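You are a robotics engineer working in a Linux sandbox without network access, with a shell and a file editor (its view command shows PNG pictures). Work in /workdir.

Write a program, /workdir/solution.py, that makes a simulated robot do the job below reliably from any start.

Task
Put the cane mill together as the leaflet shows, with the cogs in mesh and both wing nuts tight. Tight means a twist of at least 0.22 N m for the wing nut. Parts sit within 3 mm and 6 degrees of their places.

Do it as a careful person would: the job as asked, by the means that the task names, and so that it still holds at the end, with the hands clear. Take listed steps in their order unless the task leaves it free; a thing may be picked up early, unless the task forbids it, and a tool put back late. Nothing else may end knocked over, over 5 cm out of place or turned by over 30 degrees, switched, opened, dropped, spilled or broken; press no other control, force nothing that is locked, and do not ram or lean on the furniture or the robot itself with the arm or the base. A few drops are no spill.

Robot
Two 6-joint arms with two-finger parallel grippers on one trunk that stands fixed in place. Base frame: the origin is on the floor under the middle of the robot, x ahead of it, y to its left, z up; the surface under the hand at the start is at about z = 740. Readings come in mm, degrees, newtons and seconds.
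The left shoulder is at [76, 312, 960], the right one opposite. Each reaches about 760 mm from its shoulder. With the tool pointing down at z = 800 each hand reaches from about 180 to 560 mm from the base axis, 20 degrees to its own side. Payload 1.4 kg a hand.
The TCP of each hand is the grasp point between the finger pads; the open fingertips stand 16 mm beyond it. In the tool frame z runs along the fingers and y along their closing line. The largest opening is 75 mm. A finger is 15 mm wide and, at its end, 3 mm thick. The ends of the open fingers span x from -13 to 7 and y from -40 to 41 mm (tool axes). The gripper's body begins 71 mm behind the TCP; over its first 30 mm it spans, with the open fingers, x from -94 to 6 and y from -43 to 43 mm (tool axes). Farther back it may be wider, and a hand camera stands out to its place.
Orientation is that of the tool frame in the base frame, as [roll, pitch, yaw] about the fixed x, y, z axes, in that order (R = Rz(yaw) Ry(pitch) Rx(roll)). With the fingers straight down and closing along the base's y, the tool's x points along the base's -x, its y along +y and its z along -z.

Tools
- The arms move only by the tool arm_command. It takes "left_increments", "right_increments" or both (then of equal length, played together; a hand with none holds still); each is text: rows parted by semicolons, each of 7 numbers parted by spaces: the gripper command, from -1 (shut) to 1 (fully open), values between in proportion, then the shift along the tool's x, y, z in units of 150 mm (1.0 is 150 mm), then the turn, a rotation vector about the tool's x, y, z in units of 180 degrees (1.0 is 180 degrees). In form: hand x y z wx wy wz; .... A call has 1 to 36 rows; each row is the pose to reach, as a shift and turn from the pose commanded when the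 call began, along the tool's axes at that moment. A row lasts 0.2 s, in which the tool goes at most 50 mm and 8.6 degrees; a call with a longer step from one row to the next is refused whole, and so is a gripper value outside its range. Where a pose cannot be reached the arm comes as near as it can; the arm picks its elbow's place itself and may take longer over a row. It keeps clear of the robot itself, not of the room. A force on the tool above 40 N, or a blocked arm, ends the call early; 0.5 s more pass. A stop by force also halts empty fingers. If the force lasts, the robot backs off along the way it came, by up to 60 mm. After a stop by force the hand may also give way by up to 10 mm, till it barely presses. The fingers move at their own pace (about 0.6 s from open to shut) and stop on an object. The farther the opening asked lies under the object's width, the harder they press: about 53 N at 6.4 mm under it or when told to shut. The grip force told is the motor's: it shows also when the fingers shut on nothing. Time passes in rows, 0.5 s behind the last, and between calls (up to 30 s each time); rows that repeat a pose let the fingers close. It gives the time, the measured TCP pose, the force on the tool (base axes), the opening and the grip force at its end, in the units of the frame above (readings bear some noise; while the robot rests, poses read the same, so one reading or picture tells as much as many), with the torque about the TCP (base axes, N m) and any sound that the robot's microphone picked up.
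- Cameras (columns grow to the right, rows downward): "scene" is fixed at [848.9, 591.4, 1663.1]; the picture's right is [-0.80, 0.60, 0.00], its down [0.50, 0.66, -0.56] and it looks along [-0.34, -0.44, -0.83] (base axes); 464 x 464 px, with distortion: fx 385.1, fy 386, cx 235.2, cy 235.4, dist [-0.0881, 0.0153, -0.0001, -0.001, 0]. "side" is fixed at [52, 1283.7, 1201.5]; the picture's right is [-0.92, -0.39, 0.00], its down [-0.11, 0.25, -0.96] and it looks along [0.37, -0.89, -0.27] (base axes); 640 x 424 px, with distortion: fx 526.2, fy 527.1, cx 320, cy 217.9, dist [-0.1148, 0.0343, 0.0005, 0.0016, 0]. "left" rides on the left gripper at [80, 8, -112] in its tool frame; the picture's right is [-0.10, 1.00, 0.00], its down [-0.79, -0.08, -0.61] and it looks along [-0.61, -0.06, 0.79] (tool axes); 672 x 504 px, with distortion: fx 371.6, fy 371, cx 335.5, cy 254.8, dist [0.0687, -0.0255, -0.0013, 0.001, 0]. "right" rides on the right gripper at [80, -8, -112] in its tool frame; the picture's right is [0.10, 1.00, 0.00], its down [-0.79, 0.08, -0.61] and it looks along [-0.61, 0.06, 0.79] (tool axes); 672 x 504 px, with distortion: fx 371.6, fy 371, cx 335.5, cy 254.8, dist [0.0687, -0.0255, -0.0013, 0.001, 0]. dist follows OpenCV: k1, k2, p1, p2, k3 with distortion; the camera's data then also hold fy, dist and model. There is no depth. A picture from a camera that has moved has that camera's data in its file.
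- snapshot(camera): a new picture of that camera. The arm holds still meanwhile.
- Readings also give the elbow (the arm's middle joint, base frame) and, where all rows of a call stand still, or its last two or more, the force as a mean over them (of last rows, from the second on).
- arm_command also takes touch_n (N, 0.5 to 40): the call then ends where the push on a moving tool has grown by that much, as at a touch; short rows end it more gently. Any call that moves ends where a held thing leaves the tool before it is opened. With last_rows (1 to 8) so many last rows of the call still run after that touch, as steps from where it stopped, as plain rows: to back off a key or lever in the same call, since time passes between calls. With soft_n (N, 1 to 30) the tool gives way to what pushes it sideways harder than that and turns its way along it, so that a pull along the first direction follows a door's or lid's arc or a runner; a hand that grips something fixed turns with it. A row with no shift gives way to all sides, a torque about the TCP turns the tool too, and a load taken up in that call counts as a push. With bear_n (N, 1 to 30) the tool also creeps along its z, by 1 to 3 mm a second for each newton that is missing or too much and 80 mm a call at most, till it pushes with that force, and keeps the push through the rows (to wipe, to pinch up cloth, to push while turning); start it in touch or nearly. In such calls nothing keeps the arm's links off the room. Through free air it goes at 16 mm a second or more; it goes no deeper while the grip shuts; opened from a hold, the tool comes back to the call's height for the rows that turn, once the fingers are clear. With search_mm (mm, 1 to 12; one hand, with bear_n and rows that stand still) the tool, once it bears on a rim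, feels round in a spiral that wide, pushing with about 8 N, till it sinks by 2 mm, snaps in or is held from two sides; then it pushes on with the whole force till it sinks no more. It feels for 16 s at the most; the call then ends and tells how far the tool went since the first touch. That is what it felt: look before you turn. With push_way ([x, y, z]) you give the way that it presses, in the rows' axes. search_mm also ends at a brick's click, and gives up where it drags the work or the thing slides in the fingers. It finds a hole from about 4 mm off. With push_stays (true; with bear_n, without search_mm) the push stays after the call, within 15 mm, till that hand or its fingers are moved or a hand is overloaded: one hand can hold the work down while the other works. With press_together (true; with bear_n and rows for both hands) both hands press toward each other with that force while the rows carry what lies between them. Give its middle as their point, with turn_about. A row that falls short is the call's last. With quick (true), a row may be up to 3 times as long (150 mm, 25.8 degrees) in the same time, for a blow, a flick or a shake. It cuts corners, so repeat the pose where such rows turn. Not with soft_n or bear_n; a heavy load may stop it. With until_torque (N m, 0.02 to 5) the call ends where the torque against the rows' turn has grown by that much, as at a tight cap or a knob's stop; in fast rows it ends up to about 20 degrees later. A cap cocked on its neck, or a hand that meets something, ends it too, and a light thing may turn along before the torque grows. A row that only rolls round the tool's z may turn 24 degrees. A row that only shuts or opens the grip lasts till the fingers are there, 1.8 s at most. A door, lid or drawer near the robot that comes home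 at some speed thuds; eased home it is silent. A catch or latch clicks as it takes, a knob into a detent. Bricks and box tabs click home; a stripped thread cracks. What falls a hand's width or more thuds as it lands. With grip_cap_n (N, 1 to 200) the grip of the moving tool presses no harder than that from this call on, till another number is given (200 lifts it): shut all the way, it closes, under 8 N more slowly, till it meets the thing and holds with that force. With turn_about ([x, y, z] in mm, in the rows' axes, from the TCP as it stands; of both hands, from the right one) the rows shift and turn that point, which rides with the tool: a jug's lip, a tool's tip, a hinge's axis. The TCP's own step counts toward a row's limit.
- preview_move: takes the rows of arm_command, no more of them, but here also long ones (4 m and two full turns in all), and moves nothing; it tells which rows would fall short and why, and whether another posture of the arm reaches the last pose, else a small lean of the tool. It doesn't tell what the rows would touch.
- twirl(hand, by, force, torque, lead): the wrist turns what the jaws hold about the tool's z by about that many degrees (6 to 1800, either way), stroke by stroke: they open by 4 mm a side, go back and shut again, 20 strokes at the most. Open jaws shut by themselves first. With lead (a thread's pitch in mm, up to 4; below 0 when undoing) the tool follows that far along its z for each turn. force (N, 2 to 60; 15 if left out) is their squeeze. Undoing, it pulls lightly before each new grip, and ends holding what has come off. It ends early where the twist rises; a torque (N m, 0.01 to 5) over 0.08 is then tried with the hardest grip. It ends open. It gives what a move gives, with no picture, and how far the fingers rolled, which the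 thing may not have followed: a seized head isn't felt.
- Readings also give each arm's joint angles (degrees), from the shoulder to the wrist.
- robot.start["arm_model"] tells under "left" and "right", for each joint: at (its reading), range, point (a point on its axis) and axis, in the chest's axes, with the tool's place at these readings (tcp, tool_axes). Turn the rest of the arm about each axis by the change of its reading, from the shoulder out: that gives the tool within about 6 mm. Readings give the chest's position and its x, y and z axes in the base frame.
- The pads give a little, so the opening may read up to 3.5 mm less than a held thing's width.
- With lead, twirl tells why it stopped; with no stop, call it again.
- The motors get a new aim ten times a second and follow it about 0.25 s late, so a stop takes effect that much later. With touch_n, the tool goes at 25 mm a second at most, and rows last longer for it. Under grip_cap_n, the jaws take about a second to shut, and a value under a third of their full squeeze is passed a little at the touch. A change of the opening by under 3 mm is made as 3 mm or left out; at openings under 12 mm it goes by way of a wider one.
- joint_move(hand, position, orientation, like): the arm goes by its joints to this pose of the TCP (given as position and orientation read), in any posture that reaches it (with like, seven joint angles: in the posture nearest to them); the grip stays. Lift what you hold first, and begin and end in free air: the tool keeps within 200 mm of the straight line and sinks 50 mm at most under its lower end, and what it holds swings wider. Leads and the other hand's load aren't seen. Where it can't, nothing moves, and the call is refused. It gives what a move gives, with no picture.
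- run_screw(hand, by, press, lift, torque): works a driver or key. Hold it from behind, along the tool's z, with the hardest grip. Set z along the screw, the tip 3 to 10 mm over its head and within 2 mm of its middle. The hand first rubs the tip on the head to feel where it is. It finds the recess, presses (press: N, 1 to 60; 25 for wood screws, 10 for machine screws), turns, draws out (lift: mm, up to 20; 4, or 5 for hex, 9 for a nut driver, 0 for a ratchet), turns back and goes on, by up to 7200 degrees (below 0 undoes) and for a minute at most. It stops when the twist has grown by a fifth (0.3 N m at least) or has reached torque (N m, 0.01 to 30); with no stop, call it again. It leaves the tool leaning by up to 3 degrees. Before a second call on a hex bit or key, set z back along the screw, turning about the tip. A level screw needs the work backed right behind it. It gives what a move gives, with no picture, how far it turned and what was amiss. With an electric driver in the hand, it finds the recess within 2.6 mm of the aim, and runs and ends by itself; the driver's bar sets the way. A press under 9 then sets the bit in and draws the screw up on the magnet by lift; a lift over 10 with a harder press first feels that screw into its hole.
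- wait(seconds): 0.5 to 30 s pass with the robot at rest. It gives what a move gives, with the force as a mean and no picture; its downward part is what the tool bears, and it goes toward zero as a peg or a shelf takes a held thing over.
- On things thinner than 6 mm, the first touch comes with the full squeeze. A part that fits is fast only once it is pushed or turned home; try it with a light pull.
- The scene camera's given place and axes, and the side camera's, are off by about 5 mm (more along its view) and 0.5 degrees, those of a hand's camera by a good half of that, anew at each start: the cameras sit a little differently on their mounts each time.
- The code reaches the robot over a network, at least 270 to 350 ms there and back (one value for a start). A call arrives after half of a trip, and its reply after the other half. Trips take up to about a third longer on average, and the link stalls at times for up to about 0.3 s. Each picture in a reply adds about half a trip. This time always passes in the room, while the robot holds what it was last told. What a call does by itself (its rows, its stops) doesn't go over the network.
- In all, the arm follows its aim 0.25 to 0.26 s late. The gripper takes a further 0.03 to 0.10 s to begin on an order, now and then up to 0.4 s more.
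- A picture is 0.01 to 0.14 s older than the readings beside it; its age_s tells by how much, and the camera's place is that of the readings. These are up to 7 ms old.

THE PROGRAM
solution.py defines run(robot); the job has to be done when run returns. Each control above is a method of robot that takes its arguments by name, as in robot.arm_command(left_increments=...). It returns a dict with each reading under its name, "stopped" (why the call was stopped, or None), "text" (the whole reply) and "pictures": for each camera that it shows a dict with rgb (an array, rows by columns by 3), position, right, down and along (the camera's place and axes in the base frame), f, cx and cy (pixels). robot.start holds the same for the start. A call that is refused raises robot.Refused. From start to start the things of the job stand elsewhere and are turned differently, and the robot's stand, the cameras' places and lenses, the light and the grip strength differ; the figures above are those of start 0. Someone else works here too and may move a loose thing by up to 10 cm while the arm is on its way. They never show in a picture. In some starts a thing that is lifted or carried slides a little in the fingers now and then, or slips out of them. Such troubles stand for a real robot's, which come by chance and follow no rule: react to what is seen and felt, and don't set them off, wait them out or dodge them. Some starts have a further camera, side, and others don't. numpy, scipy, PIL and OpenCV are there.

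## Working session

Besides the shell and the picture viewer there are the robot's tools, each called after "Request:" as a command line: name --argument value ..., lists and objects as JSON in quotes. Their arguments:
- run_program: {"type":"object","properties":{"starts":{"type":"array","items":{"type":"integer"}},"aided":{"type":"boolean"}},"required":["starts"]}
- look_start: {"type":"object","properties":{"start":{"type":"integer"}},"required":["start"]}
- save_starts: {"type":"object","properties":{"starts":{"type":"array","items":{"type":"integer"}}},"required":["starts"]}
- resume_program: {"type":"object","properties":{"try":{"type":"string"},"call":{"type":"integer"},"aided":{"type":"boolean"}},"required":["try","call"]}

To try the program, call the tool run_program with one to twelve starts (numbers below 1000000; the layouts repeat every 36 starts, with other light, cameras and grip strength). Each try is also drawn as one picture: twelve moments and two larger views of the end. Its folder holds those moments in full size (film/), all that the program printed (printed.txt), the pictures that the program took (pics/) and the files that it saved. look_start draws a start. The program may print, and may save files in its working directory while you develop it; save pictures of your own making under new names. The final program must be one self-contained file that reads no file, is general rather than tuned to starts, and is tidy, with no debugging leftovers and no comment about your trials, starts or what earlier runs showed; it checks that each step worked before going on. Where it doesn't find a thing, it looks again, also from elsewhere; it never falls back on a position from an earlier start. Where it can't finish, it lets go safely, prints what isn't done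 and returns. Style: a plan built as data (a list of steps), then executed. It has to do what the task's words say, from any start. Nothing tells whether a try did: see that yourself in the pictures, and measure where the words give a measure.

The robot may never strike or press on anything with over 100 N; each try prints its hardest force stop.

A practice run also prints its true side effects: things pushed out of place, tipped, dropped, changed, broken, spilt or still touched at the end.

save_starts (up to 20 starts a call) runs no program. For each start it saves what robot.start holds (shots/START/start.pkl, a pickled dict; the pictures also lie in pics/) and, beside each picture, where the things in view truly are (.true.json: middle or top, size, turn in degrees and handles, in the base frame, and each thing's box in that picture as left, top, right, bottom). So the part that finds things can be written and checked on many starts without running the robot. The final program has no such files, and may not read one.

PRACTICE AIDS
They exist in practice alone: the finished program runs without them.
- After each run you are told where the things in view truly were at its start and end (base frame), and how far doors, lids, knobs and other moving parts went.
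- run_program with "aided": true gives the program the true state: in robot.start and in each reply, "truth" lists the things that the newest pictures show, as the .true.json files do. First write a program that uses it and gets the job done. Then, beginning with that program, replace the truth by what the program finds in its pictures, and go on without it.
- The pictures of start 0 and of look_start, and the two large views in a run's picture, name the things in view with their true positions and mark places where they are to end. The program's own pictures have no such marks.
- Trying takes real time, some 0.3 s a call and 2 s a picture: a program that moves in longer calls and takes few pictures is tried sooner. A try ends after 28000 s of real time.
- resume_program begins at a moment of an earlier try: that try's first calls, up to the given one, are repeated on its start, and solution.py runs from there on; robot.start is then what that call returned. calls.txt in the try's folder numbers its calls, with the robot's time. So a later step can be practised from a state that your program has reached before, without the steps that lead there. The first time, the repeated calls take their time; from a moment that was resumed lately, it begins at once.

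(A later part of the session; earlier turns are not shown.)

```bash
cd /workdir; cat src/g_find.py src/h_cell.py
```

```text
# ------------------------------------------------------------------------ finding the things

LONG = 55.0                     # a body of a greater radius shows its direction by its colour alone
GROUNDS = ("bed", "rack", "beam")
DEPTHS = (0, -5, 5, -11, 11)    # how much farther from a hand's camera a thing may be than it is thought


def ground(scene, points):
    """The height of what a thing would rest on at each of these places."""
    heights = np.full(len(points), TABLE)
    for thing in scene:
        if thing.kind in GROUNDS:
            top = thing.pose(thing.model.body.corners)[:, 2].max()
            over = thing.model.body.gaps(thing.pose.inv()(points * (1, 1, 0) + (top - 5) * UP)) < 0
            heights[over] = np.maximum(heights[over], top)
    return heights


def colour_peaks(views, kind, stance, scene):
    """Poses in this stance, likeliest first, at which the views show the kind's colour and outline."""
    body = MODELS[kind].body
    middle = stance(body.middle)
    level, spacing = (middle[2], 3.0) if body.radius < 200 else (10.0, 6.0)
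    grid = np.stack(np.meshgrid(np.arange(200, 960, spacing), np.arange(-700, 700, spacing), [level], indexing="ij"), -1)
    grid[..., 2] += ground(scene, grid.reshape(-1, 3)).reshape(grid.shape[:3])
    votes, counts = np.zeros((2, grid.size // 3), np.float32)
    for view in views:
        seen = view.shows(grid.reshape(-1, 3), scene)
        votes[seen] += sample(view.likeness(kind), view.project(grid.reshape(-1, 3)[seen])[0]) - 0.3
        counts += seen
    votes = (votes / (counts + 0.3)).reshape(grid.shape[:2])
    steps = np.arange(-int(body.radius / spacing) - 7, int(body.radius / spacing) + 8) * spacing
    patch = np.stack(np.meshgrid(steps + middle[0], steps + middle[1], [level], indexing="ij"), -1).reshape(-1, 3)
    yaws = np.arange(0, 180, 4 if body.radius > 200 else 8 if body.radius > LONG else 180)
    turned, matches = [stance.turned_about(middle, rot_z(yaw)) for yaw in yaws], []
    for pose in turned:
        gaps = body.gaps(pose.inv()(patch)).reshape(len(steps), -1)
        inside, round_about = gaps < 1, (gaps > 7) & (gaps < 20)
        stencil = inside / inside.sum() - 0.4 * round_about / round_about.sum()
        matches.append(cv2.filter2D(votes, -1, stencil, borderType=cv2.BORDER_CONSTANT))
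    best, which = np.max(matches, 0), np.argmax(matches, 0)
    peaks = np.argwhere((best > 0.08) & (best == cv2.dilate(best, np.ones((7, 7), np.uint8))))
    return [turned[which[i, j]].shifted(grid[i, j, 0] - (*middle[:2], level))
            for i, j in sorted(peaks, key=lambda peak: -best[tuple(peak)])]


def confirmation(view, thing, scene):
    """How well the view confirms the thing by its edges, less what it lacks of its colour."""
    support, count = edge_support([view], thing, scene)
    points = thing.pose(visible_faces(view, thing, scene))
    colour = sample(view.likeness(thing.kind), view.project(points)[0]).sum() / (len(points) + 1) if len(points) else 0.0
    return support * min(1.0, count / 25) + 0.4 * min(0.0, colour - 0.6)


def overlap(view, thing, scene):
    """From 0 to 1, how exactly the thing's outline holds a patch of its colour that no other thing explains."""
    eye, steps = view.pose.p, np.linspace(-1.3, 1.3, 40) * thing.model.radius
    rays = thing.pose(thing.model.middle) - eye + np.array([(x, y, 0) for x in steps for y in steps]) @ view.pose.R.T
    back, beyond = thing.pose.inv(), eye + 1.6 * rays
    inside = thing.model.hides(back(eye), back(beyond), 0)
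    rivals = [other for other in scene if other.kind not in GROUNDS or COLOURS[other.kind] == COLOURS[thing.kind]]
    counts = view.shows(eye + 0.92 * rays, scene) & view.frames(beyond)
    for rival in rivals:
        counts &= ~rival.model.hides(rival.pose.inv()(eye), rival.pose.inv()(beyond), 1.0)
    colour = sample(view.likeness(thing.kind), view.project(beyond)[0])
    return colour[inside & counts].sum() / max(np.maximum(colour, inside)[counts].sum(), 0.3 * inside.sum(), 1)


def clash(thing, scene):
    """The share of the thing's body that lies within other things."""
    points = thing.pose(thing.model.paint)
    return np.any([other.model.gaps(other.pose.inv()(points)) < -1 for other in scene], 0).mean()


def pin_down(view, thing, scene, shift, swing, depths=(0,)):
    """Fits a resting thing that is within so many mm and degrees; returns how well the view confirms it.

    It may also be farther from the camera, by about one of the depths.
    """
    pixels = shift * view.focal[0] / norm(thing.pose(thing.model.middle) - view.pose.p)
    blurs = [blur for blur in (10, 6, 4, 2) if blur < max(0.4 * pixels, 5)]
    start, middle, count, tries = thing.pose, thing.pose(thing.model.body.middle), int(swing / 16) + 1, []
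    for spin in swing * (2 * spread(count) - 1):
        thing.pose = start.turned_about(middle, rot_z(spin))
        tries.append((search([view], thing, scene, loose(shift, shift, 0, 0, 0, swing / count), blurs), thing.pose))
    best, sight, tries = best_of(tries)[1], middle - view.pose.p, []
    for farther in depths:
        thing.pose = best.shifted(farther * sight / norm(sight))
        fit([view], [thing], scene, {thing: loose(3, 3, 1.5 + 0.2 * max(depths), 0.3, 0.3, 0.3 * swing / count)},
            (3, 2, 2, 1.5, 1, 1))
        tries.append((confirmation(view, thing, scene) - 0.002 * abs(farther), thing.pose))
    support, thing.pose = best_of(tries)
    return support


def detect(views, kind, stance, scene, count):
    """Up to so many things of this kind that rest in this stance and are not in the scene yet."""
    found, body = [], MODELS[kind].body
    period = PERIODS.get(kind, 0) if abs(stance.R[2, 2]) > 0.99 else 360
    spins = (0, 180) if body.radius > LONG and period == 360 else (0,)
    for pose in colour_peaks(views, kind, stance, scene)[:2 * count + 4]:
        others, middle = scene + found, pose(body.middle)
        if any(other.model.gaps(other.pose.inv()([middle]))[0] < 5 for other in others):
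            continue
        ranked = sorted(views, key=lambda view: -visibility(view, Thing(kind, pose), others))[:1 + len(spins)]
        tries = [[Thing(kind, pose.turned_about(middle, rot_z(spin))) for _ in ranked] for spin in spins]
        for things in tries:
            for view, thing in zip(ranked, things):
                thing.support = pin_down(view, thing, others, min(4 + body.radius / 3, 20),
                                         12 if body.radius > LONG else period / 2)
        things = max(tries, key=lambda things: sum(thing.support for thing in things))
        best = max(things, key=lambda thing: thing.support - 0.12 * things.index(thing))
        best.support -= clash(best, others)
        if best.support > 0.33:
            found.append(best)
        if sum(thing.support > 0.55 for thing in found) == count:
            break
    return sorted(found, key=lambda thing: -thing.support)[:count]


def visibility(view, thing, scene):
    """How well the view shows the thing: all of it matters more than nearness."""
    share = len(visible_faces(view, thing, scene)) / len(thing.model.paint)
    return share ** 3 * view.frames(thing.pose(thing.model.corners)).mean() ** 2 / norm(thing.pose.p - view.pose.p) ** 2


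# ------------------------------------------------------------------------------ the workplace

LANDMARKS = ("post", "guide", "beam")
CAMERA_DOUBT = vec(3, 3, 3, 0.5, 0.5, 0.5)      # how far a hand's camera may be from where its arm tells


class Cell:
    """Both arms and all that stands on the table: safe ways to move, and looking at things."""

    def __init__(self, robot):
        self.robot, self.things, self.missing, self.bed, self.built = robot, [], [], None, {}
        self.dice = np.random.default_rng(0)
        self.arms = {name: Arm(robot, name) for name in ("left", "right")}

    def other(self, arm):
        return self.arms["right" if arm.side > 0 else "left"]

    def nearest(self, point):
        return self.arms["left" if point[1] > 0 else "right"]

    def loose(self, kind):
        """The things of this kind that are not built in yet."""
        return [thing for thing in self.things if thing.kind == kind and not thing.seat]

    def besides(self, *things):
        return [thing for thing in self.things if thing not in things]

    def landmarks(self):
        return [self.bed] + [thing for thing in self.things if thing.seat and thing.kind in LANDMARKS]

    def clearances(self, arm, postures, obstacles=None, opening=None, load=None, tips=True):
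        """For each posture, how near the arm and its load come to the obstacles (40 mm at the most).

        Without tips, the ends of the fingers count as 6 mm higher: they may come close to what is under them.
        """
        balls = [arm.balls(posture, arm.width if opening is None else opening, load) for posture in postures]
        centres, radii = np.array([ball[0] for ball in balls]), balls[0][1]
        if not tips:
            for ball, posture in zip(centres, postures):
                ends = np.linalg.norm(ball - arm.tool_at(posture).p, axis=1) < 55
                ball[ends, 2] = np.maximum(ball[ends, 2], ball[ends, 2].min() + 6)
        gaps = np.minimum(centres[..., 2] - radii - TABLE, 40)
        reach = (radii + 40)[:, None]
        low, high = centres - reach, centres + reach
        lowest, highest = low.min((0, 1)), high.max((0, 1))
        for thing in self.besides(arm.held) + self.other(arm).limbs() if obstacles is None else obstacles:
            corners = thing.pose(thing.model.corners)
            least, most = corners.min(0), corners.max(0)
            if (lowest < most).all() and (highest > least).all():
                near = (low < most).all(2) & (high > least).all(2)
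                apart = thing.model.gaps(thing.pose.inv()(centres[near])) - np.broadcast_to(radii, near.shape)[near]
                gaps[near] = np.minimum(gaps[near], apart)
        return gaps.min(1)

    def way_out(self, arm, pose, opening=None):
        """The nearest pose with room all round, from which a straight slide leads to this one."""
        load, things = arm.load(), self.besides(arm.held)
        shifts = [vec(0, 0, rise) for rise in (0, 15, 30, 50, 75)]
        shifts += [rot_z(turned) @ vec(aside, 0, rise) for turned in range(0, 360, 45)
                   for aside, rise in ((18, 12), (36, 12), (56, 15))]
        found = []
        for shift in sorted(shifts, key=lambda shift: norm(shift * (1.3, 1.3, 1))):
            if arm.room(pose.shifted(shift)) > -2:
                postures = [arm.posture_for(pose.shifted(share * shift)) for share in np.linspace(0, 1, 5)]
                gaps = self.clearances(arm, postures, things, opening, load)
                if gaps.min() > min(gaps[0], 6) - 1:
                    found.append((gaps[-1] - 0.05 * norm(shift), shift))
                    if gaps[-1] > 16:
                        break
        return pose.shifted(best_of(found)[1]) if found else pose

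    def route(self, arm, goal, margin, opening):
        """The corners of a short way to the goal posture that keeps this far from everything, or None."""
        load, ends = arm.load(), np.array([arm.posture, goal])
        end_places = np.array([arm.tool_at(end).p for end in ends])
        end_gaps = self.clearances(arm, ends, None, opening, load)

        def free(postures):
            away = np.linalg.norm([arm.tool_at(posture).p - end_places for posture in postures], axis=2)
            needed = np.minimum((end_gaps - 3 + away * margin / 200).min(1), margin)
            return self.clearances(arm, postures, None, opening, load) >= needed

        @functools.lru_cache(None)
        def clear(i, j):
            count = 3 + int(np.abs((corners[j] - corners[i]) * (9, 9, 7, 4, 3, 2)).sum() / 16)
            postures = np.linspace(corners[i], corners[j], count)
            return all(free(some).all() for some in (postures[count // 2::count], postures[::3], postures[1::3], postures[2::3]))

        shifts = [(0, 0, 30), (0, 0, 70), (0, 0, 130), (-70, 0, 20), (-70, 0, 90), (0, -50 * arm.side, 60), (0, 50 * arm.side, 60)]
        corners = [*ends, *[arm.posture_for(arm.tool_at(end).shifted(shift)) for end in ends for shift in shifts]]
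        corners += [ends[0] + share * (goal - ends[0]) + (0, -back, bend, level * (back - bend), 0, 0)
                    for share, level in ((0, 1), (0.3, 0.6), (0.5, 0.6), (0.7, 0.6), (1, 1))
                    for back, bend in ((8, 0), (18, 4), (30, 14), (45, 22))]
        corners += [corner + self.dice.normal(0, (10, 8, 12, 20, 15, 25)) for corner in corners * (margin < 20) * 2]
        corners = np.clip(corners, np.minimum(LOWEST, ends.min(0)), np.maximum(HIGHEST, ends.max(0)))
        if clear(0, 1):
            return corners[1:2]
        efforts = np.abs((corners[:, None] - corners) * (1.4, 1.6, 1.2, 1, 1, 1)).max(2) + 6
        efforts[:, ~free(corners)] = np.inf
        for _ in range(600):
            before, way = dijkstra(efforts, indices=0, return_predecessors=True)[1], [1]
            if before[1] < 0:
                break
            while way[0]:
                way.insert(0, before[way[0]])
            blocked = next((leg for leg in zip(way, way[1:]) if not clear(*leg)), None)
            if blocked is None:
                return corners[way[1:]]
            efforts[blocked] = np.inf
        return None

    def withdraw(self, arm):
        """Slides the hand out to where it has room."""
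        for _ in range(3):
            out = self.way_out(arm, arm.tool)
            if norm(out.p - arm.tool.p) < 1:
                break
            arm.slide(out, 50, learn=False)

    def make_way(self, arm, poses):
        """Sends the other arm off if it is where this one has to go."""
        postures, other = [arm.posture_for(pose) for pose in poses], self.other(arm)
        free = self.clearances(arm, postures, [], load=arm.load())
        if (self.clearances(arm, postures, other.limbs(), load=arm.load()) < np.minimum(free, 30)).any():
            self.park(other)

    def move(self, arm, pose, margins=(24, 14), **options):
        """Takes the hand to the pose round all that is in the way; tells whether there was a way."""
        self.withdraw(arm)
        arm.fix, arm.watching = Pose(), False
        for margin in margins:
            corners = self.route(arm, arm.posture_for(pose), margin, max(arm.width, options.get("opening", 0)))
            if corners is not None:
                stopped = arm.travel(corners, pace=0.8 if arm.held else 1.0, **options)
                if stopped:
                    raise Trouble(f"the {arm.name} arm was stopped: {stopped}")
                return True
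        return False

    def go(self, arm, pose, **options):
        """The same, with the other arm sent off if need be."""
        self.make_way(arm, [pose])
        if not self.move(arm, pose, (24,), **options):
            self.park(self.other(arm))
            if not self.move(arm, pose, (24, 14, 8), **options):
                raise Trouble(f"there is no clear way for the {arm.name} arm")

    def park(self, arm):
        """Takes the arm out of the other one's way."""
        if arm.side * arm.tool.p[1] < 330:
            self.move(arm, Pose((370, 400 * arm.side, TABLE + 230), aimed(0, 5)), (24, 14, 8))
        arm.watching = False

    def picture(self, arm):
        """A new view from this hand, in which the other arm is known to hide things."""
        view = arm.snapshot()
        view.screens += [(limb.model, view.pose.inv() @ limb.pose, 3) for limb in self.other(arm).limbs()]
        return view

    def face(self, arm, point, distance, pitch, swing=0.0):
        """A view of the point, as nearly from this distance and side as is safe."""
        self.park(self.other(arm))
        changes = itertools.product((0, 20, -20, 45, -45), (0, 10, -10, 20, 35), (0, 0.15, 0.3, 0.6, -0.2))
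        for more_swing, more_pitch, farther in sorted(changes, key=lambda c: norm(np.multiply(c, (1, 1.5, 120)))):
            pose = arm.facing(point, distance * (1 + farther), pitch + more_pitch, swing + more_swing)
            if arm.room(pose) > 2 and self.clearances(arm, [arm.posture_for(pose)])[0] > 25:
                self.go(arm, pose, rest=2)
                return self.look(arm)[0] if self.bed else self.picture(arm)
        raise Trouble(f"the {arm.name} camera cannot get a view")

    def watch(self, arm, poses, sights):
        """Places the other hand's camera where it shows the sights (things) while this arm goes to the poses."""
        eye = self.other(arm)
        limbs = [limb for pose in [*poses, arm.tool] for limb in arm.limbs(arm.posture_for(pose))]
        scene, view = self.besides(arm.held) + limbs[:3], View(eye.first_picture)
        view.screens = [(hand_model(75), eye.mount.inv(), 1.5)]
        middle = np.mean([thing.pose(thing.model.middle) for thing in sights], 0)
        own_sight = (poses[0] @ arm.mount).p - middle

        def worth(pose):
            view.pose = pose @ eye.mount
            seen = [sum(visible_edges(view, thing, scene)[2].sum() for thing in things) + 2
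                    for things in [self.landmarks(), *zip(sights)]]
            sight = view.pose.p - middle
            crossing = min(norm(np.cross(sight, own_sight)) / norm(sight) / norm(own_sight), 0.85)
            return crossing * np.exp(np.log(seen).mean()) / norm(sight) ** 2

        def clear(pose):
            return self.clearances(eye, [eye.posture_for(pose)], self.things + limbs, 75)[0] > 35

        places = [eye.facing(middle - lower * UP, distance, pitch, swing)
                  for distance in (230, 270, 320, 380) for lower in (0, 0.3 * (middle[2] - self.bed.pose.p[2]))
                  for pitch in range(5, 60, 10) for swing in (-60, -40, -20, 0, 20, 40, 60)]
        ranked = sorted((pose for pose in places if eye.room(pose) > 3), key=worth, reverse=True)
        best = next(filter(clear, ranked), None)
        if best is None:
            self.park(eye)
        elif not (eye.watching and clear(eye.tool) and worth(eye.tool) > 0.9 * worth(best)):
            eye.watching = self.move(eye, best, opening=75, rest=2)

    def look(self, arm, unsure=()):
        """Takes pictures at the mill and corrects by them the poses of the hands and of the held thing.

        Also corrects those of the unsure things, each within its spread.
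        """
        arms, held = [arm] + [self.other(arm)] * self.other(arm).watching, arm.held
        views = [self.picture(one) for one in arms]
        if held:
            held.pose = arm.tool @ arm.grasp
        for one, view in zip(arms, views):
            find_camera(view, self.landmarks(), self.things)
            one.correct(view)
        spreads = {view: loose(*CAMERA_DOUBT) for view in views} | dict(unsure)
        marks = self.landmarks() + [thing for thing in unsure if thing.kind not in LANDMARKS]
        if held:
            held.pose = arm.tool @ arm.grasp
            find_held(views, held, marks, self.things, spreads, arm.tool)
        else:
            fit(views, marks, self.things, spreads, (2, 1.5, 1, 1))
        for one, view in zip(arms, views):
            one.correct(view)
        if held:
            arm.grasp = arm.tool.inv() @ held.pose
        return views


def find_camera(view, marks, scene):
    """Fits a view's pose to the landmarks; unless they show well at once, it also starts from askew."""
    start, found = view.pose, []
    for askew in itertools.product((0, -1, 1), (0, -1, 1), (0,)):
        view.pose = start @ Pose(R=turn(askew))
        fit([view], marks, scene, {view: loose(*CAMERA_DOUBT)}, (6, 5, 4, 3, 2, 1.5, 1))
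        supports, counts = np.array([edge_support([view], mark, scene) for mark in marks]).T
        support = supports @ counts / (counts.sum() + 10)
        found.append((support - 0.004 * norm(view.pose.minus(start) / CAMERA_DOUBT) ** 2, view.pose))
        if found[0][0] > 0.62 or counts.sum() < 25:
            break
    view.pose = best_of(found)[1]


def find_held(views, thing, marks, scene, spreads, tool):
    """Fits the views together with a thing in the first one's hand, which may have slid or swung in the fingers."""
    lever, across, found = thing.pose.p - tool.p, tool.R[:, 1], []
    slides = hinged(block_diag(np.c_[UP, np.cross(across, UP)], across[:, None]), lever)
    spreads = spreads | {thing: hinged(loose(1.2, 0.5, 1.2, 0.3, 1.5, 1, axes=tool.R), lever)}
    starts = {owner: owner.pose for owner in spreads}
    for drop, reach, swing in ((0, 0, 0), (0, 2, 4), (3, 6, 9), (18, 10, 9)):
        set_poses(starts | {thing: starts[thing].shifted(-drop * UP)})
        if reach:
            search(views, thing, scene, slides * (reach, 1 + reach / 4, swing), (6, 4, 2))
        fit(views, marks + [thing], scene, spreads, (4, 3, 3, 2, 2, 1.5, 1, 1, 1), thing)
        support = np.mean([edge_support([view], thing, scene)[0] for view in views])
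        found.append((support - 0.03 * (reach > 0) - 0.03 * (drop > 0), {owner: owner.pose for owner in spreads}))
        if found[0][0] > 0.6:
            break
    note("slide", tuple(pair[0] for pair in found))
    set_poses(best_of(found)[1])
```

```bash
cd /workdir; cat src/i_survey.py
```

```text
# -------------------------------------------------------------------------- the first survey

def rough_bed(views):
    """The bed's pose, from the green that the views show at the height of its top."""
    spacing = 3.0
    xs, ys = np.arange(200, 900, spacing), np.arange(-450, 450, spacing)
    grid = np.stack([*np.meshgrid(xs, ys, indexing="ij"), np.full((len(xs), len(ys)), TABLE + BED_HEIGHT)], -1)
    votes = np.zeros(grid.shape[:2], np.float32)
    for view in views:
        seen = view.shows(grid.reshape(-1, 3)).reshape(votes.shape)
        votes += seen * (sample(view.likeness("bed"), view.project(grid)[0]) - 0.4)
    patch = np.stack(np.meshgrid(*[np.arange(-60, 61) * spacing] * 2, [-1.0], indexing="ij"), -1).reshape(-1, 3)
    found = []
    for yaw in np.arange(-140, -39, 2.0):
        gaps = MODELS["bed"].gaps(patch @ rot_z(yaw)).reshape(121, 121)
        stencil = (1.0 * (gaps < 0) - 0.5 * ((gaps > 6) & (gaps < 24))).astype(np.float32)
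        match = cv2.filter2D(votes, -1, stencil / (gaps < 0).sum(), borderType=cv2.BORDER_CONSTANT)
        found.append((match.max(), *grid[np.unravel_index(match.argmax(), match.shape)], yaw))
    score, *spot = max(found)
    return upright(*spot), score


def sight_bed(view):
    """The bed's pose in the camera's frame and how exactly the view tells it, or None."""
    rough = rough_bed([view])[0]
    for along in (0, -25, -50, -75, 25, 50):
        bed = Thing("bed", rough @ upright(along, 0, 0))
        scope = np.c_[loose(14, 14, 0, 5, 5, 4), np.r_[0.06 * (bed.pose.p - view.pose.p), 0, 0, 0]]
        search([view], bed, [], scope, (10, 10, 6, 6, 4, 4))
        fit([view], [bed], [], {bed: loose(6, 6, 6, 3, 3, 2)}, (5, 4, 4, 3, 3, 2))
        told = fit([view], [bed], [], {bed: loose(6, 6, 6, 3, 3, 2)}, (3, 2, 1.5, 1, 1, 1))[bed]
        support, count = edge_support([view], bed, [])
        if support > 0.7 and count > 100:
            return view.pose.inv() @ bed.pose, told
    return None


def calibrate(arms, sightings, bed):
    """Finds both arms' errors and the bed's pose from sightings (arm, posture, seen pose, told)."""
    size = len(USUAL_ERRORS)

    def unpack(amounts):
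        errors = {arm: USUAL_ERRORS + ERROR_SIZES * amounts[k * size:][:size] for k, arm in enumerate(arms)}
        return errors, bed.nudged(loose(30, 30, 0, 0, 0, 5) @ amounts[-3:])

    weights = []
    for arm, posture, _, told in sightings:
        places, axes, _ = chain(posture)
        play = np.vstack([np.radians(lever_rates(places + arm.shoulder, axes, bed.p)), axes.T]) * PLAY
        doubt = 4 * np.linalg.inv(told + 1e-3 * np.eye(6)) + play @ play.T + np.diag([0.1] * 3 + [0.002] * 3)
        weights.append(np.linalg.inv(np.linalg.cholesky(doubt)))

    def misses(amounts):
        errors, pose = unpack(amounts)
        found = [weight @ (arm.tool_at(posture, errors[arm]) @ arm.mount @ seen).minus(pose)
                 for (arm, posture, seen, _), weight in zip(sightings, weights)]
        return np.concatenate([miss / (1 + (miss / 3) ** 2) ** 0.25 for miss in found] + [amounts])

    best = least_squares(misses, np.zeros(len(arms) * size + 3), ftol=1e-4)
    errors, pose = unpack(best.x)
    for arm in arms:
        arm.errors = errors[arm]
    return pose


def get_bearings(cell):
    """Finds the bed and, by looking at it from several sides, the errors of both arms."""
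    unknown = Model(box((280, 900), (-650, 650), (0, 155)), box((680, 950), (-350, 450), (0, 290)))
    cell.things = [Thing("unknown", Pose((0, 0, TABLE)), unknown)]
    for arm in cell.arms.values():
        arm.find_mount()
        if arm.tool.p[2] < TABLE + 200:
            arm.travel([arm.posture + (0, -12, 0, 12, 0, 0)])
        cell.park(arm)
    pose, score = rough_bed([View(picture) for picture in cell.robot.start["pictures"].values()])
    if score < 0.3:
        pose = upright(500, 0, TABLE + BED_HEIGHT, -90)
    sightings, views = [], []
    for arm in cell.arms.values():
        count = 0
        for distance, pitch, swing, aside in ((360, 5, 15, 0), (260, 25, -20, 0), (270, 12, 50, 0), (380, 10, 0, 90),
                                              (380, 10, 0, -90), (300, 20, 20, 0), (300, 0, -10, 0)):
            view = cell.face(arm, pose((aside, -30, 0)), distance, pitch, swing * arm.side)
            views.append((arm, view, arm.stand))
            sighting = sight_bed(view)
            if sighting:
                sightings.append((arm, arm.stand, *sighting))
                pose = calibrate(list(cell.arms.values()), sightings, pose)
                count += 1
            if count == 3:
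                break
        else:
            raise Trouble("the bed is not to be seen")
        for ahead, aside, pitch in ((700, 330, 22), (600, 370, 12), (500, 300, 4), (400, 380, -5), (340, 300, -10)):
            views.append((arm, cell.face(arm, vec(ahead, aside * arm.side, TABLE), 360, pitch), arm.stand))
        cell.park(arm)
    for arm, view, posture in views:
        view.pose = arm.tool_at(posture) @ arm.mount
    cell.bed = Thing("bed", pose)
    cell.things = [cell.bed]
    return [view for _, view, _ in views]


# What lies on the table, in the order in which it is looked for: kind, number, height of its foot.
STOCK = (("side roller", 3, 6), ("post", 2, 0), ("beam", 1, 0), ("guide", 1, 0), ("crank", 1, 0), ("grip", 1, 0),
         ("strainer", 1, 0), ("bush", 6, 0), ("wing nut", 2, 0))


def find_rack(rollers):
    """The rack in which the rollers stand in a row."""
    places = np.array([roller.pose.p[:2] for roller in rollers])
    along = np.linalg.svd(places - places.mean(0))[2][0]
    return Thing("rack", upright(*places.mean(0), TABLE, np.degrees(np.arctan2(*along[::-1]))))


def find_drive(cell, views):
    """Tells the drive roller by the longer end of its shaft."""
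    end = Model(Round(5.5, 118, 145, weights=(0, 1, 0)))

    def length(roller):
        supports = []
        for view in sorted(views, key=lambda view: -visibility(view, Thing("end", roller.pose, end), cell.things))[:3]:
            thing = Thing("side roller", roller.pose)
            pin_down(view, thing, cell.besides(roller), 6, 15)
            thing = Thing("end", thing.pose, end)
            fit([view], [thing], [], {thing: loose(1, 1, 0, 0, 0, 0)}, (2, 1.5, 1))
            supports.append(edge_support([view], thing, [])[0])
        return np.mean(supports)

    drive = max(cell.loose("side roller"), key=length)
    drive.kind, drive.model = "drive roller", MODELS["drive roller"]
    return drive


def find_square(cell, roller):
    """Finds how the square end of the drive roller is turned, which its teeth leave open."""
    top, others, spins = roller.pose((0, 0, 110)), cell.besides(roller), (0, 30, -30)
    supports = np.zeros(len(spins))
    for count, swing in enumerate((-25, 20, -5, 45)):
        view = cell.face(cell.nearest(top), top, 180, 25, swing + cell.dice.uniform(-8, 8))
        seen = Thing(roller.kind, roller.pose)
        pin_down(view, seen, others, 5, 8, DEPTHS[:3])
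        for k, spin in enumerate(spins):
            square = Thing("square", seen.pose @ upright(0, 0, 0, spin), Model(SQUARE_END))
            fit([view], [square], others, {square: loose(1, 1, 1.5, 0, 0, 3)}, (4, 3, 2, 1.5, 1, 1))
            supports[k] += edge_support([view], square, others)[0]
        note("square end", tuple(supports), seen.pose.minus(roller.pose))
        if count and np.diff(np.sort(supports))[-1] > 0.2:
            break
    roller.pose = roller.pose @ upright(0, 0, 0, spins[supports.argmax()] + seen.pose.minus(roller.pose)[5])


def survey(cell):
    """Finds the bed and all the parts, looking from more places while any is missing."""
    views = get_bearings(cell)
    cell.things += [Thing("leaflet", pose) for pose in colour_peaks(views, "leaflet", Pose(), cell.things)[:1]]
    for kind, count, foot in STOCK:
        cell.things += detect(views, kind, upright(0, 0, foot), cell.things, count)
        cell.missing += [Thing(kind, None) for _ in range(count - len(cell.loose(kind)))]
        if kind == "side roller":
            find_missing(cell)
            cell.things.append(find_rack(cell.loose(kind)))
    find_missing(cell)
    find_square(cell, find_drive(cell, views))


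# ------------------------------------------------------------- looking for what has gone astray

def find_lie(views, thing, scene):
    """Finds in which stance, or how askew, a thing lies about its place; returns how well the views show it."""
    body, second, known = thing.model.body, views[1].pose, thing.pose
    middle, starts, found = known(body.middle), [(known, 0, 0), (known, 12, 1)], []
    for stance in STANCES[thing.kind]:
        for spin in range(0, PERIODS.get(thing.kind, 30) if abs(stance.R[2, 2]) > 0.99 else 360, 30):
            pose = upright(0, 0, ground(scene, middle[None])[0], spin) @ stance
            starts += [(pose.shifted((middle - pose(body.middle)) * (1, 1, 0)), 12, askew) for askew in (0, 1)]
    for start, shift, askew in starts:
        thing.pose, views[1].pose = start, second
        if shift:
            search(views, thing, scene, loose(shift, shift, 4 + 8 * askew, 12 * askew, 12 * askew, 15), (10, 6, 4, 2))
        fit(views, [thing], scene, {thing: loose(3, 3, 3, *[1 + 6 * askew] * 2, 6), views[1]: loose(2, 2, 2, 0, 0, 0)},
            (6, 4, 3, 2, 1.5, 1, 1))
        support = np.mean([confirmation(view, thing, scene) for view in views]) - clash(thing, scene) * (shift > 0)
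        outline = np.mean([overlap(view, thing, scene) for view in views])
        found.append((support + 0.6 * outline - 0.06 * askew + 0.03 * (shift == 0), support, thing.pose, outline))
    _, support, thing.pose, outline = best_of(found)
    note("examined", thing.kind, tuple([support, outline]), thing.pose.p, thing.pose.tilt, thing.pose.R[:, 2], *[(f[1], f[3], round(f[2].tilt)) for f in sorted(found, key=lambda f: -f[0])[1:5]])
    return support


def examine(cell, thing):
    """Looks at a thing from near and from two sides and finds how it lies; tells whether it is there at all."""
    middle = thing.pose(thing.model.body.middle)
    views = [cell.face(cell.nearest(middle), middle, 170 + thing.model.radius, pitch, swing + cell.dice.uniform(-15, 15))
             for pitch, swing in ((5, -30), (25, 30))]
    return find_lie(views, thing, cell.besides(thing)) > 0.33


def candidates(cell, lost):
    """Things that may be the lost one: where it last was or may have dropped into, round about, all over the table."""
    near, views, refuted = (lost.pose or cell.bed.pose).p[:2], [], []
    for pose in lost.haunts or [lost.pose] * bool(lost.pose):
        if norm(pose.p[:2] - near) < 30:
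            yield Thing(lost.kind, pose)
    spots = sorted(itertools.product((380, 640), (-430, -150, 150, 430)), key=lambda spot: norm(spot - near))
    for spot in [near, (near + lost.haunts[0].p[:2]) / 2 if lost.haunts else near, *spots, *spots]:
        point = vec(*spot, TABLE)
        views.append(cell.face(cell.nearest(point), point, 330, 5, cell.dice.uniform(-40, 40)))
        found = [thing for stance in STANCES[lost.kind]
                 for thing in detect(views[-2:], lost.kind, stance, cell.things + refuted, 1)]
        note("sought", point, *[(thing.support, *thing.pose.p, thing.pose.tilt) for thing in found])
        for thing in sorted(found, key=lambda thing: -thing.support):
            if not clash(thing, [cell.bed] + refuted):
                refuted.append(Thing(thing.kind, thing.pose))
                yield thing


def find_missing(cell):
    """Finds each part that has gone astray or has not been seen yet."""
    while cell.missing:
        for thing in candidates(cell, cell.missing[0]):
            cell.things.append(thing)
            with contextlib.suppress(Trouble):
                if examine(cell, thing):
                    break
            cell.things.remove(thing)
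        else:
            raise Trouble(f"the {cell.missing[0].kind} is nowhere to be seen")
        del cell.missing[0]
```

```bash
cd /workdir; cat src/j_grasp.py src/k_put.py
```

```text
# ---------------------------------------------------------------------------- taking a thing

END, TIP, PAD = (0, 0, 13), (0, 0, 9), (-3, 0, 1)       # places between the fingers, in the tool's frame
TAKING = (0, 50)                                        # heights over a thing that the hand which takes it has to reach
SQUARE, LENGTHWISE, CROSSWISE = (0, 90, 180, 270), (0, 180), (90, 270)


class Grip(NamedTuple):
    """A way to hold a thing: its point lies at the pad, across the width. A rough one will not do for fitting."""
    point: tuple
    width: float
    pad: tuple
    headings: tuple = tuple(range(0, 360, 10))      # of the hand, in the thing's frame
    cost: float = 0.0
    rough: bool = False
    bank: float = 0.0                               # at 90 degrees, the fingers close along the thing's axis
    spare: float = 8.0                              # room beside each open finger

    def tool(self, heading, pitch):
        """The tool's pose in the thing's frame."""
        R = aimed(heading, pitch, self.bank)
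        return Pose(self.point - R @ self.pad, R)


def end_to_end(length, pad=TIP):
    """The grips on both ends of a thing that lies on its side."""
    return [Grip((0, 0, length / 2), length, pad, cost=4, rough=True, bank=bank) for bank in (-90, 90)]


GRIPS = {
    "bush": [Grip((0, 0, 17), 28, TIP), Grip((0, 0, 14.5), 28, TIP, cost=2, rough=True),
             Grip((0, 0, 3), 19.5, TIP, cost=3, rough=True), *end_to_end(19),
             *[Grip((0, 0, 11), 30, TIP, cost=12, rough=True, bank=bank) for bank in (-60, -30, 30, 60)]],
    "side roller": [Grip((0, 0, 104), 12, PAD), Grip((0, 0, 48), 44, TIP, cost=3, rough=True)],
    "drive roller": [Grip((0, 0, 106), 12, PAD), Grip((0, 0, 48), 44, TIP, cost=3, rough=True)],
    "post": [Grip((0, 0, 56), 30, PAD, SQUARE), Grip((0, 0, 68), 30, PAD, SQUARE, 1), Grip((0, 0, 60), 30, TIP, SQUARE, 3),
             Grip((0, 0, 41), 30, TIP, SQUARE, 3, True)],
    "beam": [Grip((x, 0, 11), 44, TIP, LENGTHWISE, abs(x) / 6, abs(x) > 20) for x in (0, -15, 15, -35, 35, -60, 60)],
    "guide": [Grip((0, 0, 48), 66, PAD, CROSSWISE), Grip((0, 0, 48), 14, PAD, LENGTHWISE),
              *[Grip((0, y, 45), 66, TIP, CROSSWISE, 3, True) for y in (-3, 3)], *end_to_end(62, END)],
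    "strainer": [Grip((0, 0, 18), 44, TIP), Grip((0, 0, 21), 44, TIP, cost=1), Grip((0, 0, 8), 44, TIP, cost=3, rough=True),
                 *end_to_end(24, (0, 0, 22))],
    "crank": [Grip((0, 0, 14), 26, TIP, LENGTHWISE), Grip((0, 0, 22.5), 26, TIP, CROSSWISE, 2),
              Grip((60, 0, 9), 15.4, TIP, LENGTHWISE, 3), Grip((0, 0, 20), 26, END, CROSSWISE, 4, True), *end_to_end(23)],
    "grip": [Grip((0, 0, 26), 25, PAD), Grip((0, 0, 28), 25, TIP, cost=3), *end_to_end(46)],
    "wing nut": [Grip((0, 0, 10), 16.4, TIP, LENGTHWISE), *end_to_end(11, END),
                 *[Grip((0, y, 15), 43, END, CROSSWISE, 7, True) for y in (-3, 0, 3)]],
}


class Hold(NamedTuple):
    """A plan for one hand to carry a thing: the tool in the thing's frame, and where the thing goes."""
    cost: float
    arm: Arm
    thing: Thing
    grip: Grip
    tool: Pose
    goal: Pose
    final: bool = True      # not to a stop on the way


def gape(width, spare):
    return min(75.0, width + 2 * spare)


def cheapest(holds):
    return min(filter(None, holds), key=lambda hold: hold.cost, default=None)


def least_gap(points, things):
    return min(thing.model.gaps(thing.pose.inv()(points)).min() for thing in things)


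def resting_places(cell, thing, stance, period):
    """Poses in this stance, turned in various ways, on free table near the middle."""
    others, skin = cell.besides(thing), thing.model.skin(9)
    spots = sorted(itertools.product(range(330, 640, 20), range(-440, 441, 40)),
                   key=lambda spot: norm(np.subtract(spot, cell.bed.pose((0, -155, 0))[:2]) * (1.5, 1)))
    for yaw in range(0, period, 30):
        turned = upright(0, 0, TABLE, cell.bed.pose.yaw + yaw) @ stance
        for spot in spots:
            pose = turned.shifted((*(spot - turned(thing.model.middle)[:2]), 0))
            points = pose(skin)
            if points[:, 0].min() > NEAR_EDGE + 25 and least_gap(points, others) > 28:
                yield pose
                break


class Planner:
    """Finds how the hands can carry one thing to a step's place, with all others standing as they do.

    At a stop on the table the thing changes hands, is turned, or is stood up by a quarter turn.
    """

    def __init__(self, cell, thing, step):
        self.cell, self.thing, self.step, self.others = cell, thing, step, cell.besides(thing)
        self.place = cell.bed.pose @ step.place
        self.grips = GRIPS[thing.kind] + [grip._replace(spare=4.0, cost=grip.cost + 8) for grip in GRIPS[thing.kind]]
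        for name in ("strain", "squeeze", "takings", "stops", "onward"):
            setattr(self, name, functools.lru_cache(None)(getattr(self, name)))

    def strain(self, arm, pose, heights, grip, heading, pitch):
        """The cost of the arm's posture with this grip, which it has to keep at these heights over the pose."""
        R = pose.R @ aimed(heading, pitch, grip.bank)
        if abs(R[2, 1]) > (0.45 if heights == TAKING else 0.12) or R[2, 2] > -0.3 or R[2, 0] > 0.72:
            return np.inf
        tool = pose @ grip.tool(heading, pitch)
        *_, lean, roll = unchain(tool.shifted(-arm.shoulder))
        room = -1 if abs(roll) > HIGHEST[5] + 5 else min(arm.room(tool.shifted(UP * height)) for height in heights)
        awkward = abs(roll) / 40 + abs(lean) / 25 + 2.2 * abs(R[2, 0] / R[2, 2]) + 20 * abs(R[2, 1])
        return np.inf if room < 1 else 30 / (room + 1) + awkward + 60 * max(R[2, 0] - 0.55, -R[2, 0] - 0.77, 0)

    def squeeze(self, arm, pose, heights, grip, heading, pitch):
        """The cost of how near the open hand comes to the thing itself and to others."""
        tool, taking = grip.tool(heading, pitch), heights == TAKING
        own = hand_balls(2 * round(gape(grip.width, grip.spare if taking else 5) / 2), arm.side)
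        for height in (0, 6, 12) if taking else (0,):
            if (self.thing.model.gaps(tool(own[:, :3]) + height * pose.R[2]) - own[:, 3] - 6 * (own[:, 2] < -60)).min() < 1:
                return np.inf
        postures = [arm.posture_for((pose @ tool).shifted(UP * (heights[0] + height))) for height in (0, 12, 25, 45)]
        opening = gape(grip.width, grip.spare if taking else 4)
        if self.cell.clearances(arm, postures[:1], self.others, opening)[0] < -2:
            return np.inf
        gap = self.cell.clearances(arm, postures, self.others, opening, tips=False).min()
        return np.inf if gap < 1.5 else 24 / min(gap, 12) - 2

    def takings(self, arm, start):
        """The ways (cost, grip, heading, pitch) in which the arm reaches the thing."""
        ways = [(grip.cost + self.strain(arm, start, TAKING, grip._replace(spare=0, cost=0), *way), grip, *way)
                for grip in self.grips for way in itertools.product(grip.headings, [0] if grip.bank else range(-180, 180, 5))]
        return sorted((way for way in ways if way[0] < np.inf), key=lambda way: way[0])

    def hold(self, arm, start, goal, final=True):
        """The best way for this arm to carry the thing from start to the goal: the step's place, or a stop.

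        A thing that is tipped on the way to a stop may be let go while it still leans.
        """
        step, kind, best, least = self.step, self.thing.kind, None, np.inf
        heights = (step.let_go, max(step.entry, step.via[2]) + 18) if final else (0, 38)
        slack = 0 if final or abs(start.tilt - goal.tilt) < 30 else LEANS.get(kind, 0)
        for first, grip, heading, pitch in self.takings(arm, start):
            if first > least or final and grip.rough:
                continue
            plain, leans = grip._replace(spare=0, cost=0), {0} if grip.bank else {0, slack, -slack}
            ends = [((heading + spin) % 360, pitch + lean) for spin in range(0, 360, PERIODS.get(kind, 10)) for lean in leans]
            costs = [first + self.strain(arm, goal, heights, plain, *end) + 2 * (end[1] != pitch) for end in ends]
            for cost, end in sorted(zip(costs, ends)):
                if cost < least:
                    cost += self.squeeze(arm, start, TAKING, grip, heading, pitch)
                if cost < least:
                    cost += self.squeeze(arm, goal, heights, plain, *end)
                if cost < least:
                    tool = grip.tool(heading, pitch)
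                    best, least = Hold(cost, arm, self.thing, grip, tool, goal @ grip.tool(*end) @ tool.inv(), final), cost
        return best

    def stops(self, lying):
        kind = self.thing.kind
        period = 360 if lying else PERIODS.get(kind, 30) * (not kind.endswith("roller"))
        return [pose for stance in STANCES[kind][lying:][:1] for pose in resting_places(self.cell, self.thing, stance, period)]

    def onward(self, start, count):
        """The best first carry from this pose by way of so many stops at the most, at the cost of the whole way."""
        arms = self.cell.arms
        if not count:
            return cheapest(self.hold(arms[hand], start, self.place) for hand in self.step.hands)
        best = self.onward(start, count - 1)
        if not best or best.cost > (25 if start.tilt > 45 else 13):
            for stop in self.stops(False) + (self.stops(True) if start.tilt > 45 and start is self.thing.pose else []):
                rest, toll = self.onward(stop, count - 1), 6 if stop.tilt > 45 else 2
                if rest and (not best or rest.cost + toll + 2 < best.cost):
                    hold = cheapest(self.hold(arm, start, stop, False) for arm in arms.values())
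                    weight = 0.3 if start.tilt < 45 else 0.8
                    best = cheapest([best, hold and hold._replace(cost=rest.cost + toll + weight * hold.cost)])
        return best


def plan_carry(cell, step, things):
    """The next carry of one of the things on its way to the step's place, or None."""
    planners = [Planner(cell, thing, step) for thing in things]
    for count in range(4):
        best = cheapest(planner.onward(planner.thing.pose, count) for planner in planners)
        if best and (best.cost < 13 or count > 1 or count and best.cost < 40):
            break
    return best


def close_on(arm, goal):
    """From just over it, brings the open fingers to the goal pose."""
    arm.aim(TIP, goal, 1.5)
    for short in (2.0, 0.3, 0.0):
        if arm.tool(TIP)[2] - goal(TIP)[2] > 1.3:
            arm.sink(TIP, goal(TIP)[2] + short, free=short > 1)


def seize(cell, hold):
    """Goes over the thing, looks at it from near and from nearer, and grips it."""
    arm, thing, width = hold.arm, hold.thing, hold.grip.width
    others, spin = cell.besides(thing), thing.kind in PERIODS or thing.pose.tilt > 45

    def over(height):
        return (thing.pose @ hold.tool).shifted(UP * height)

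    cell.make_way(arm, [over(0)])
    cell.go(arm, cell.way_out(arm, over(60), gape(width, 14)), opening=gape(width, 14), rest=2)
    support = pin_down(cell.picture(arm), thing, others, 8, 8 * spin, DEPTHS)
    note("far", support, thing.pose.p)
    if support < 0.27:
        raise Lost(thing, "is not where it was")
    arm.slide(over(25), opening=gape(width, hold.grip.spare), rest=2)
    nearer = pin_down(cell.picture(arm), thing, others, 4, 3 * spin, DEPTHS[:3])
    note("near", nearer, thing.pose.p)
    if nearer < 0.45 * support:
        raise Lost(thing, "has been moved")
    arm.slide(over(10), 40, rest=2)
    close_on(arm, over(0))
    grasp = arm.tool.inv() @ thing.pose
    arm.grip(0, grip_cap_n=200)
    if not (0.55 * width if hold.grip.rough else width - 4.5) < arm.width < width + 2.5:
        arm.slacken(gape(max(width, arm.width), hold.grip.spare))
        arm.slide(over(60), 40, learn=False)
        raise Lost(thing, "was missed by the fingers")
    point = grasp(hold.grip.point)
    if len(hold.grip.headings) <= len(SQUARE) or hold.grip.bank:
        grasp = grasp.turned_about(point, turn(np.degrees(np.cross(grasp.R @ hold.tool.R[:, 1], (0, 1, 0)))))
    thing.haunts = [thing.pose, hold.goal]
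    arm.held, arm.grasp, arm.span = thing, grasp.shifted((0, -point[1], 0)), arm.width


def lift(cell, arm):
    """Raises the held thing straight up until it is free of all others."""
    others, skin = cell.besides(arm.held), arm.tool(arm.load())
    for rise in (48, 70, 100, 130):
        if least_gap(skin + UP * rise, others) > 3:
            break
    arm.slide(arm.tool.shifted(UP * rise), 40, learn=False)


def let_go(cell, arm, pose):
    """Opens the fingers as far as there is room, and rises till the camera shows the thing."""
    thing, spares = arm.held, (10, 8, 6, 4)
    roomy = [cell.clearances(arm, [arm.posture], opening=gape(arm.width, spare), tips=False)[0] > 3 for spare in spares]
    arm.held, thing.pose, thing.haunts = None, pose, []
    arm.slacken(gape(arm.width, spares[np.argmax(roomy[:-1] + [True])]))
    top = thing.pose(thing.model.corners)[:, 2].max()
    arm.slide(arm.tool.shifted(UP * max(top + 30 - arm.tool.p[2], 25)), 50, rest=2, learn=False)


# ----------------------------------------------------------------------------- fitting a part

class Step(NamedTuple):
    """One piece of work on one part."""
    name: str
    work: Callable
    kind: str
    place: Pose             # in the bed's frame
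    entry: float = 0.0      # how far over its place the part begins to go in
    onto: tuple = ()        # the earlier steps whose parts it meets, from the first to the last
    via: tuple = (0, 0, 0)  # a point that it has to come by, counted from its place
    let_go: float = 0.0     # how far over its place it may be let go
    twist: float = 0.0      # how far it is turned to the right before it is let go
    hands: tuple = ("left", "right")


YAW_PLAY = {"post": 2.0, "side roller": 3.0, "drive roller": 1.5, "guide": 0.7, "beam": 0.3, "crank": 1.0}
TRIES = 12


def shifted_goal(cell, step, goal, which=0):
    """The goal, moved along with one of the parts that the thing has to meet."""
    if not step.onto:
        return goal
    part, mouth = cell.built[step.onto[which]], goal.p + UP * step.entry
    move = part.pose @ part.seat.inv()
    return goal.nudged(np.r_[(move(mouth) - mouth)[:2], 0, 0, 0, move.yaw * (step.kind == "crank")])


def receivers(cell, step):
    """The parts that the step has to meet, and how far each may have moved."""
    parts = [cell.built[name] for name in step.onto]
    return {part: loose(0.5, 0.5, 0.3, *[0.05 if part.kind == "beam" else 0.4] * 2,
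                        {"beam": 0.3, "bush": 0}.get(part.kind, 3)) for part in parts}


def lowest_hold(cell, arm, goal, entry):
    """How far over the goal the hand has to let go so that it touches nothing."""
    heights = np.arange(0, entry, 1.0)[:12]
    postures = [arm.posture_for(goal.shifted(UP * height) @ arm.grasp.inv()) for height in heights]
    return heights[np.argmax(np.r_[cell.clearances(arm, postures)[:-1] > 0, True])]


def feel_in(cell, arm, step, seat, count):
    """From just over its place, lowers the held thing into it; tells whether it got to the bottom.

    Each further try aims a little farther out, to another side.
    """
    mouth, goal, entry = shifted_goal(cell, step, seat), shifted_goal(cell, step, seat, -1), step.entry
    floor, outward = lowest_hold(cell, arm, goal, entry), (goal.p - arm.shoulder) * (1, 1, 0)
    offset = (0.4 * np.eye(3) + 0.85 * count ** 0.55 * rot_z(137 * count - 137)) @ outward / norm(outward)

    def height():
        return (arm.tool @ arm.grasp).p[2] - goal.p[2]

    def push(force):
        return Push(-force * UP, arm.grasp.p)

    arm.aim(arm.grasp.p, mouth.shifted(offset + UP * entry) @ arm.grasp.inv(), 0.7, YAW_PLAY.get(step.kind))
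    note("aimed", floor, mouth)
    arm.sink(arm.grasp.p, goal.p[2] + entry - 3)
    note("sunk", mouth)
    arm.press(push(5))
    note("pressed", mouth)
    for again, force in enumerate((3, 6, 6)):
        if again and floor + 4 < height() < entry - 4.5:
            cell.look(arm)
            note("stuck", goal)
            arm.slide(goal.shifted(UP * (height() + 2)) @ arm.grasp.inv(), 20, learn=False)
        if floor + 2 + 2 * (again > 1) < height() < entry - 4.5:
            arm.slide(goal.shifted(UP * (floor - 2)) @ arm.grasp.inv(), 45, push=push(force), learn=False)
            note("home", goal)
    return height() < min(floor + 4, entry - 4.5) and norm(((arm.tool @ arm.grasp).p - goal.p)[:2]) < 9


def bring(cell, arm, step, goal):
    """Carries the held thing to over its goal, with the other hand's camera looking on."""
    via = cell.bed.pose.R @ (*step.via[:2], max(step.via[2], step.entry))
    ends = [goal.shifted(shift) @ arm.grasp.inv() for shift in (via + 22 * UP, 0 * UP)]
    cell.make_way(arm, ends)
    cell.go(arm, cell.way_out(arm, ends[0]), rest=2)
    cell.watch(arm, ends, [Thing(step.kind, goal.shifted(UP * (step.entry + 10))), *receivers(cell, step)])
    cell.look(arm)
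    note("staged", goal)
    near = shifted_goal(cell, step, goal).shifted(via + 12 * UP) @ arm.grasp.inv()
    if any(step.via) or norm((arm.tool.p - near.p)[:2]) > 10:
        arm.slide(near, 30, rest=2, learn=False)


def in_place(cell, step, thing):
    """Whether the thing sits in the step's place; how it is turned counts where pegs or rods decide that."""
    miss = thing.pose.minus(shifted_goal(cell, step, cell.bed.pose @ step.place, -1))
    if step.twist:
        miss[2] = max(miss[2], 0) if miss[2] > -10 else miss[2]
    return (norm(miss[:3]) < 3.5 and thing.pose.tilt < 6
            and (thing.kind not in ("guide", "beam") or abs(wrap(miss[5], 180)) < 5))


def check_seat(cell, arm, thing, entry):
    """Looks where the thing that the arm has let go has come to rest."""
    views, goal, found = cell.look(arm), thing.pose, []
    for rise, aside in ((0, 0), (4, 0), (8, 0), (entry, 0), (0, 18), (entry, 12)):
        thing.pose = goal.shifted(UP * rise)
        if aside:
            search(views, thing, cell.things, loose(aside, aside, 0, 0, 0, 10 * (thing.kind in PERIODS)), (10, 6, 4, 2))
        fit(views, [thing], cell.things, {thing: loose(1, 1, 2, 2, 2, 3 * (thing.kind in PERIODS))}, (4, 3, 2, 1.5, 1, 1))
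        found.append((edge_support(views, thing, cell.things)[0] - 0.08 * (rise + aside > 0), thing.pose))
    support, thing.pose = best_of(found)
    note("left", thing.pose.minus(goal), tuple(pair[0] for pair in found))
    if support < 0.36:
        thing.pose = goal
        raise Lost(thing, "is not to be seen in its place")


def put(cell, arm, step, seat):
    """Carries the held thing to its seat, fits it there, lets go and looks how it sits."""
    thing = arm.held
    bring(cell, arm, step, seat)
    for count in range(TRIES):
        arm.slide(shifted_goal(cell, step, seat).shifted(UP * (step.entry + 10)) @ arm.grasp.inv(), 30, rest=2, learn=False)
        cell.look(arm, receivers(cell, step))
        note("looked", shifted_goal(cell, step, seat), *[thing.pose.minus(thing.seat) for thing in receivers(cell, step)])
        if feel_in(cell, arm, step, seat, count):
            break
        arm.slide(arm.tool.shifted(UP * (seat.p[2] + step.entry + 20 - (arm.tool @ arm.grasp).p[2])), 40, learn=False)
    else:
        raise Trouble(f"the {thing.kind} does not go into its place")
    goal = shifted_goal(cell, step, seat, -1)
    if step.twist:
        arm.follow(arm.arc(arm.tool, goal.p, -step.twist, 35), Push(-4 * UP, arm.grasp.p), learn=False)
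        goal = Pose(goal.p, rot_z((arm.tool @ arm.grasp).yaw))
        note("twisted", goal)
    let_go(cell, arm, goal)
    check_seat(cell, arm, thing, step.entry)
```

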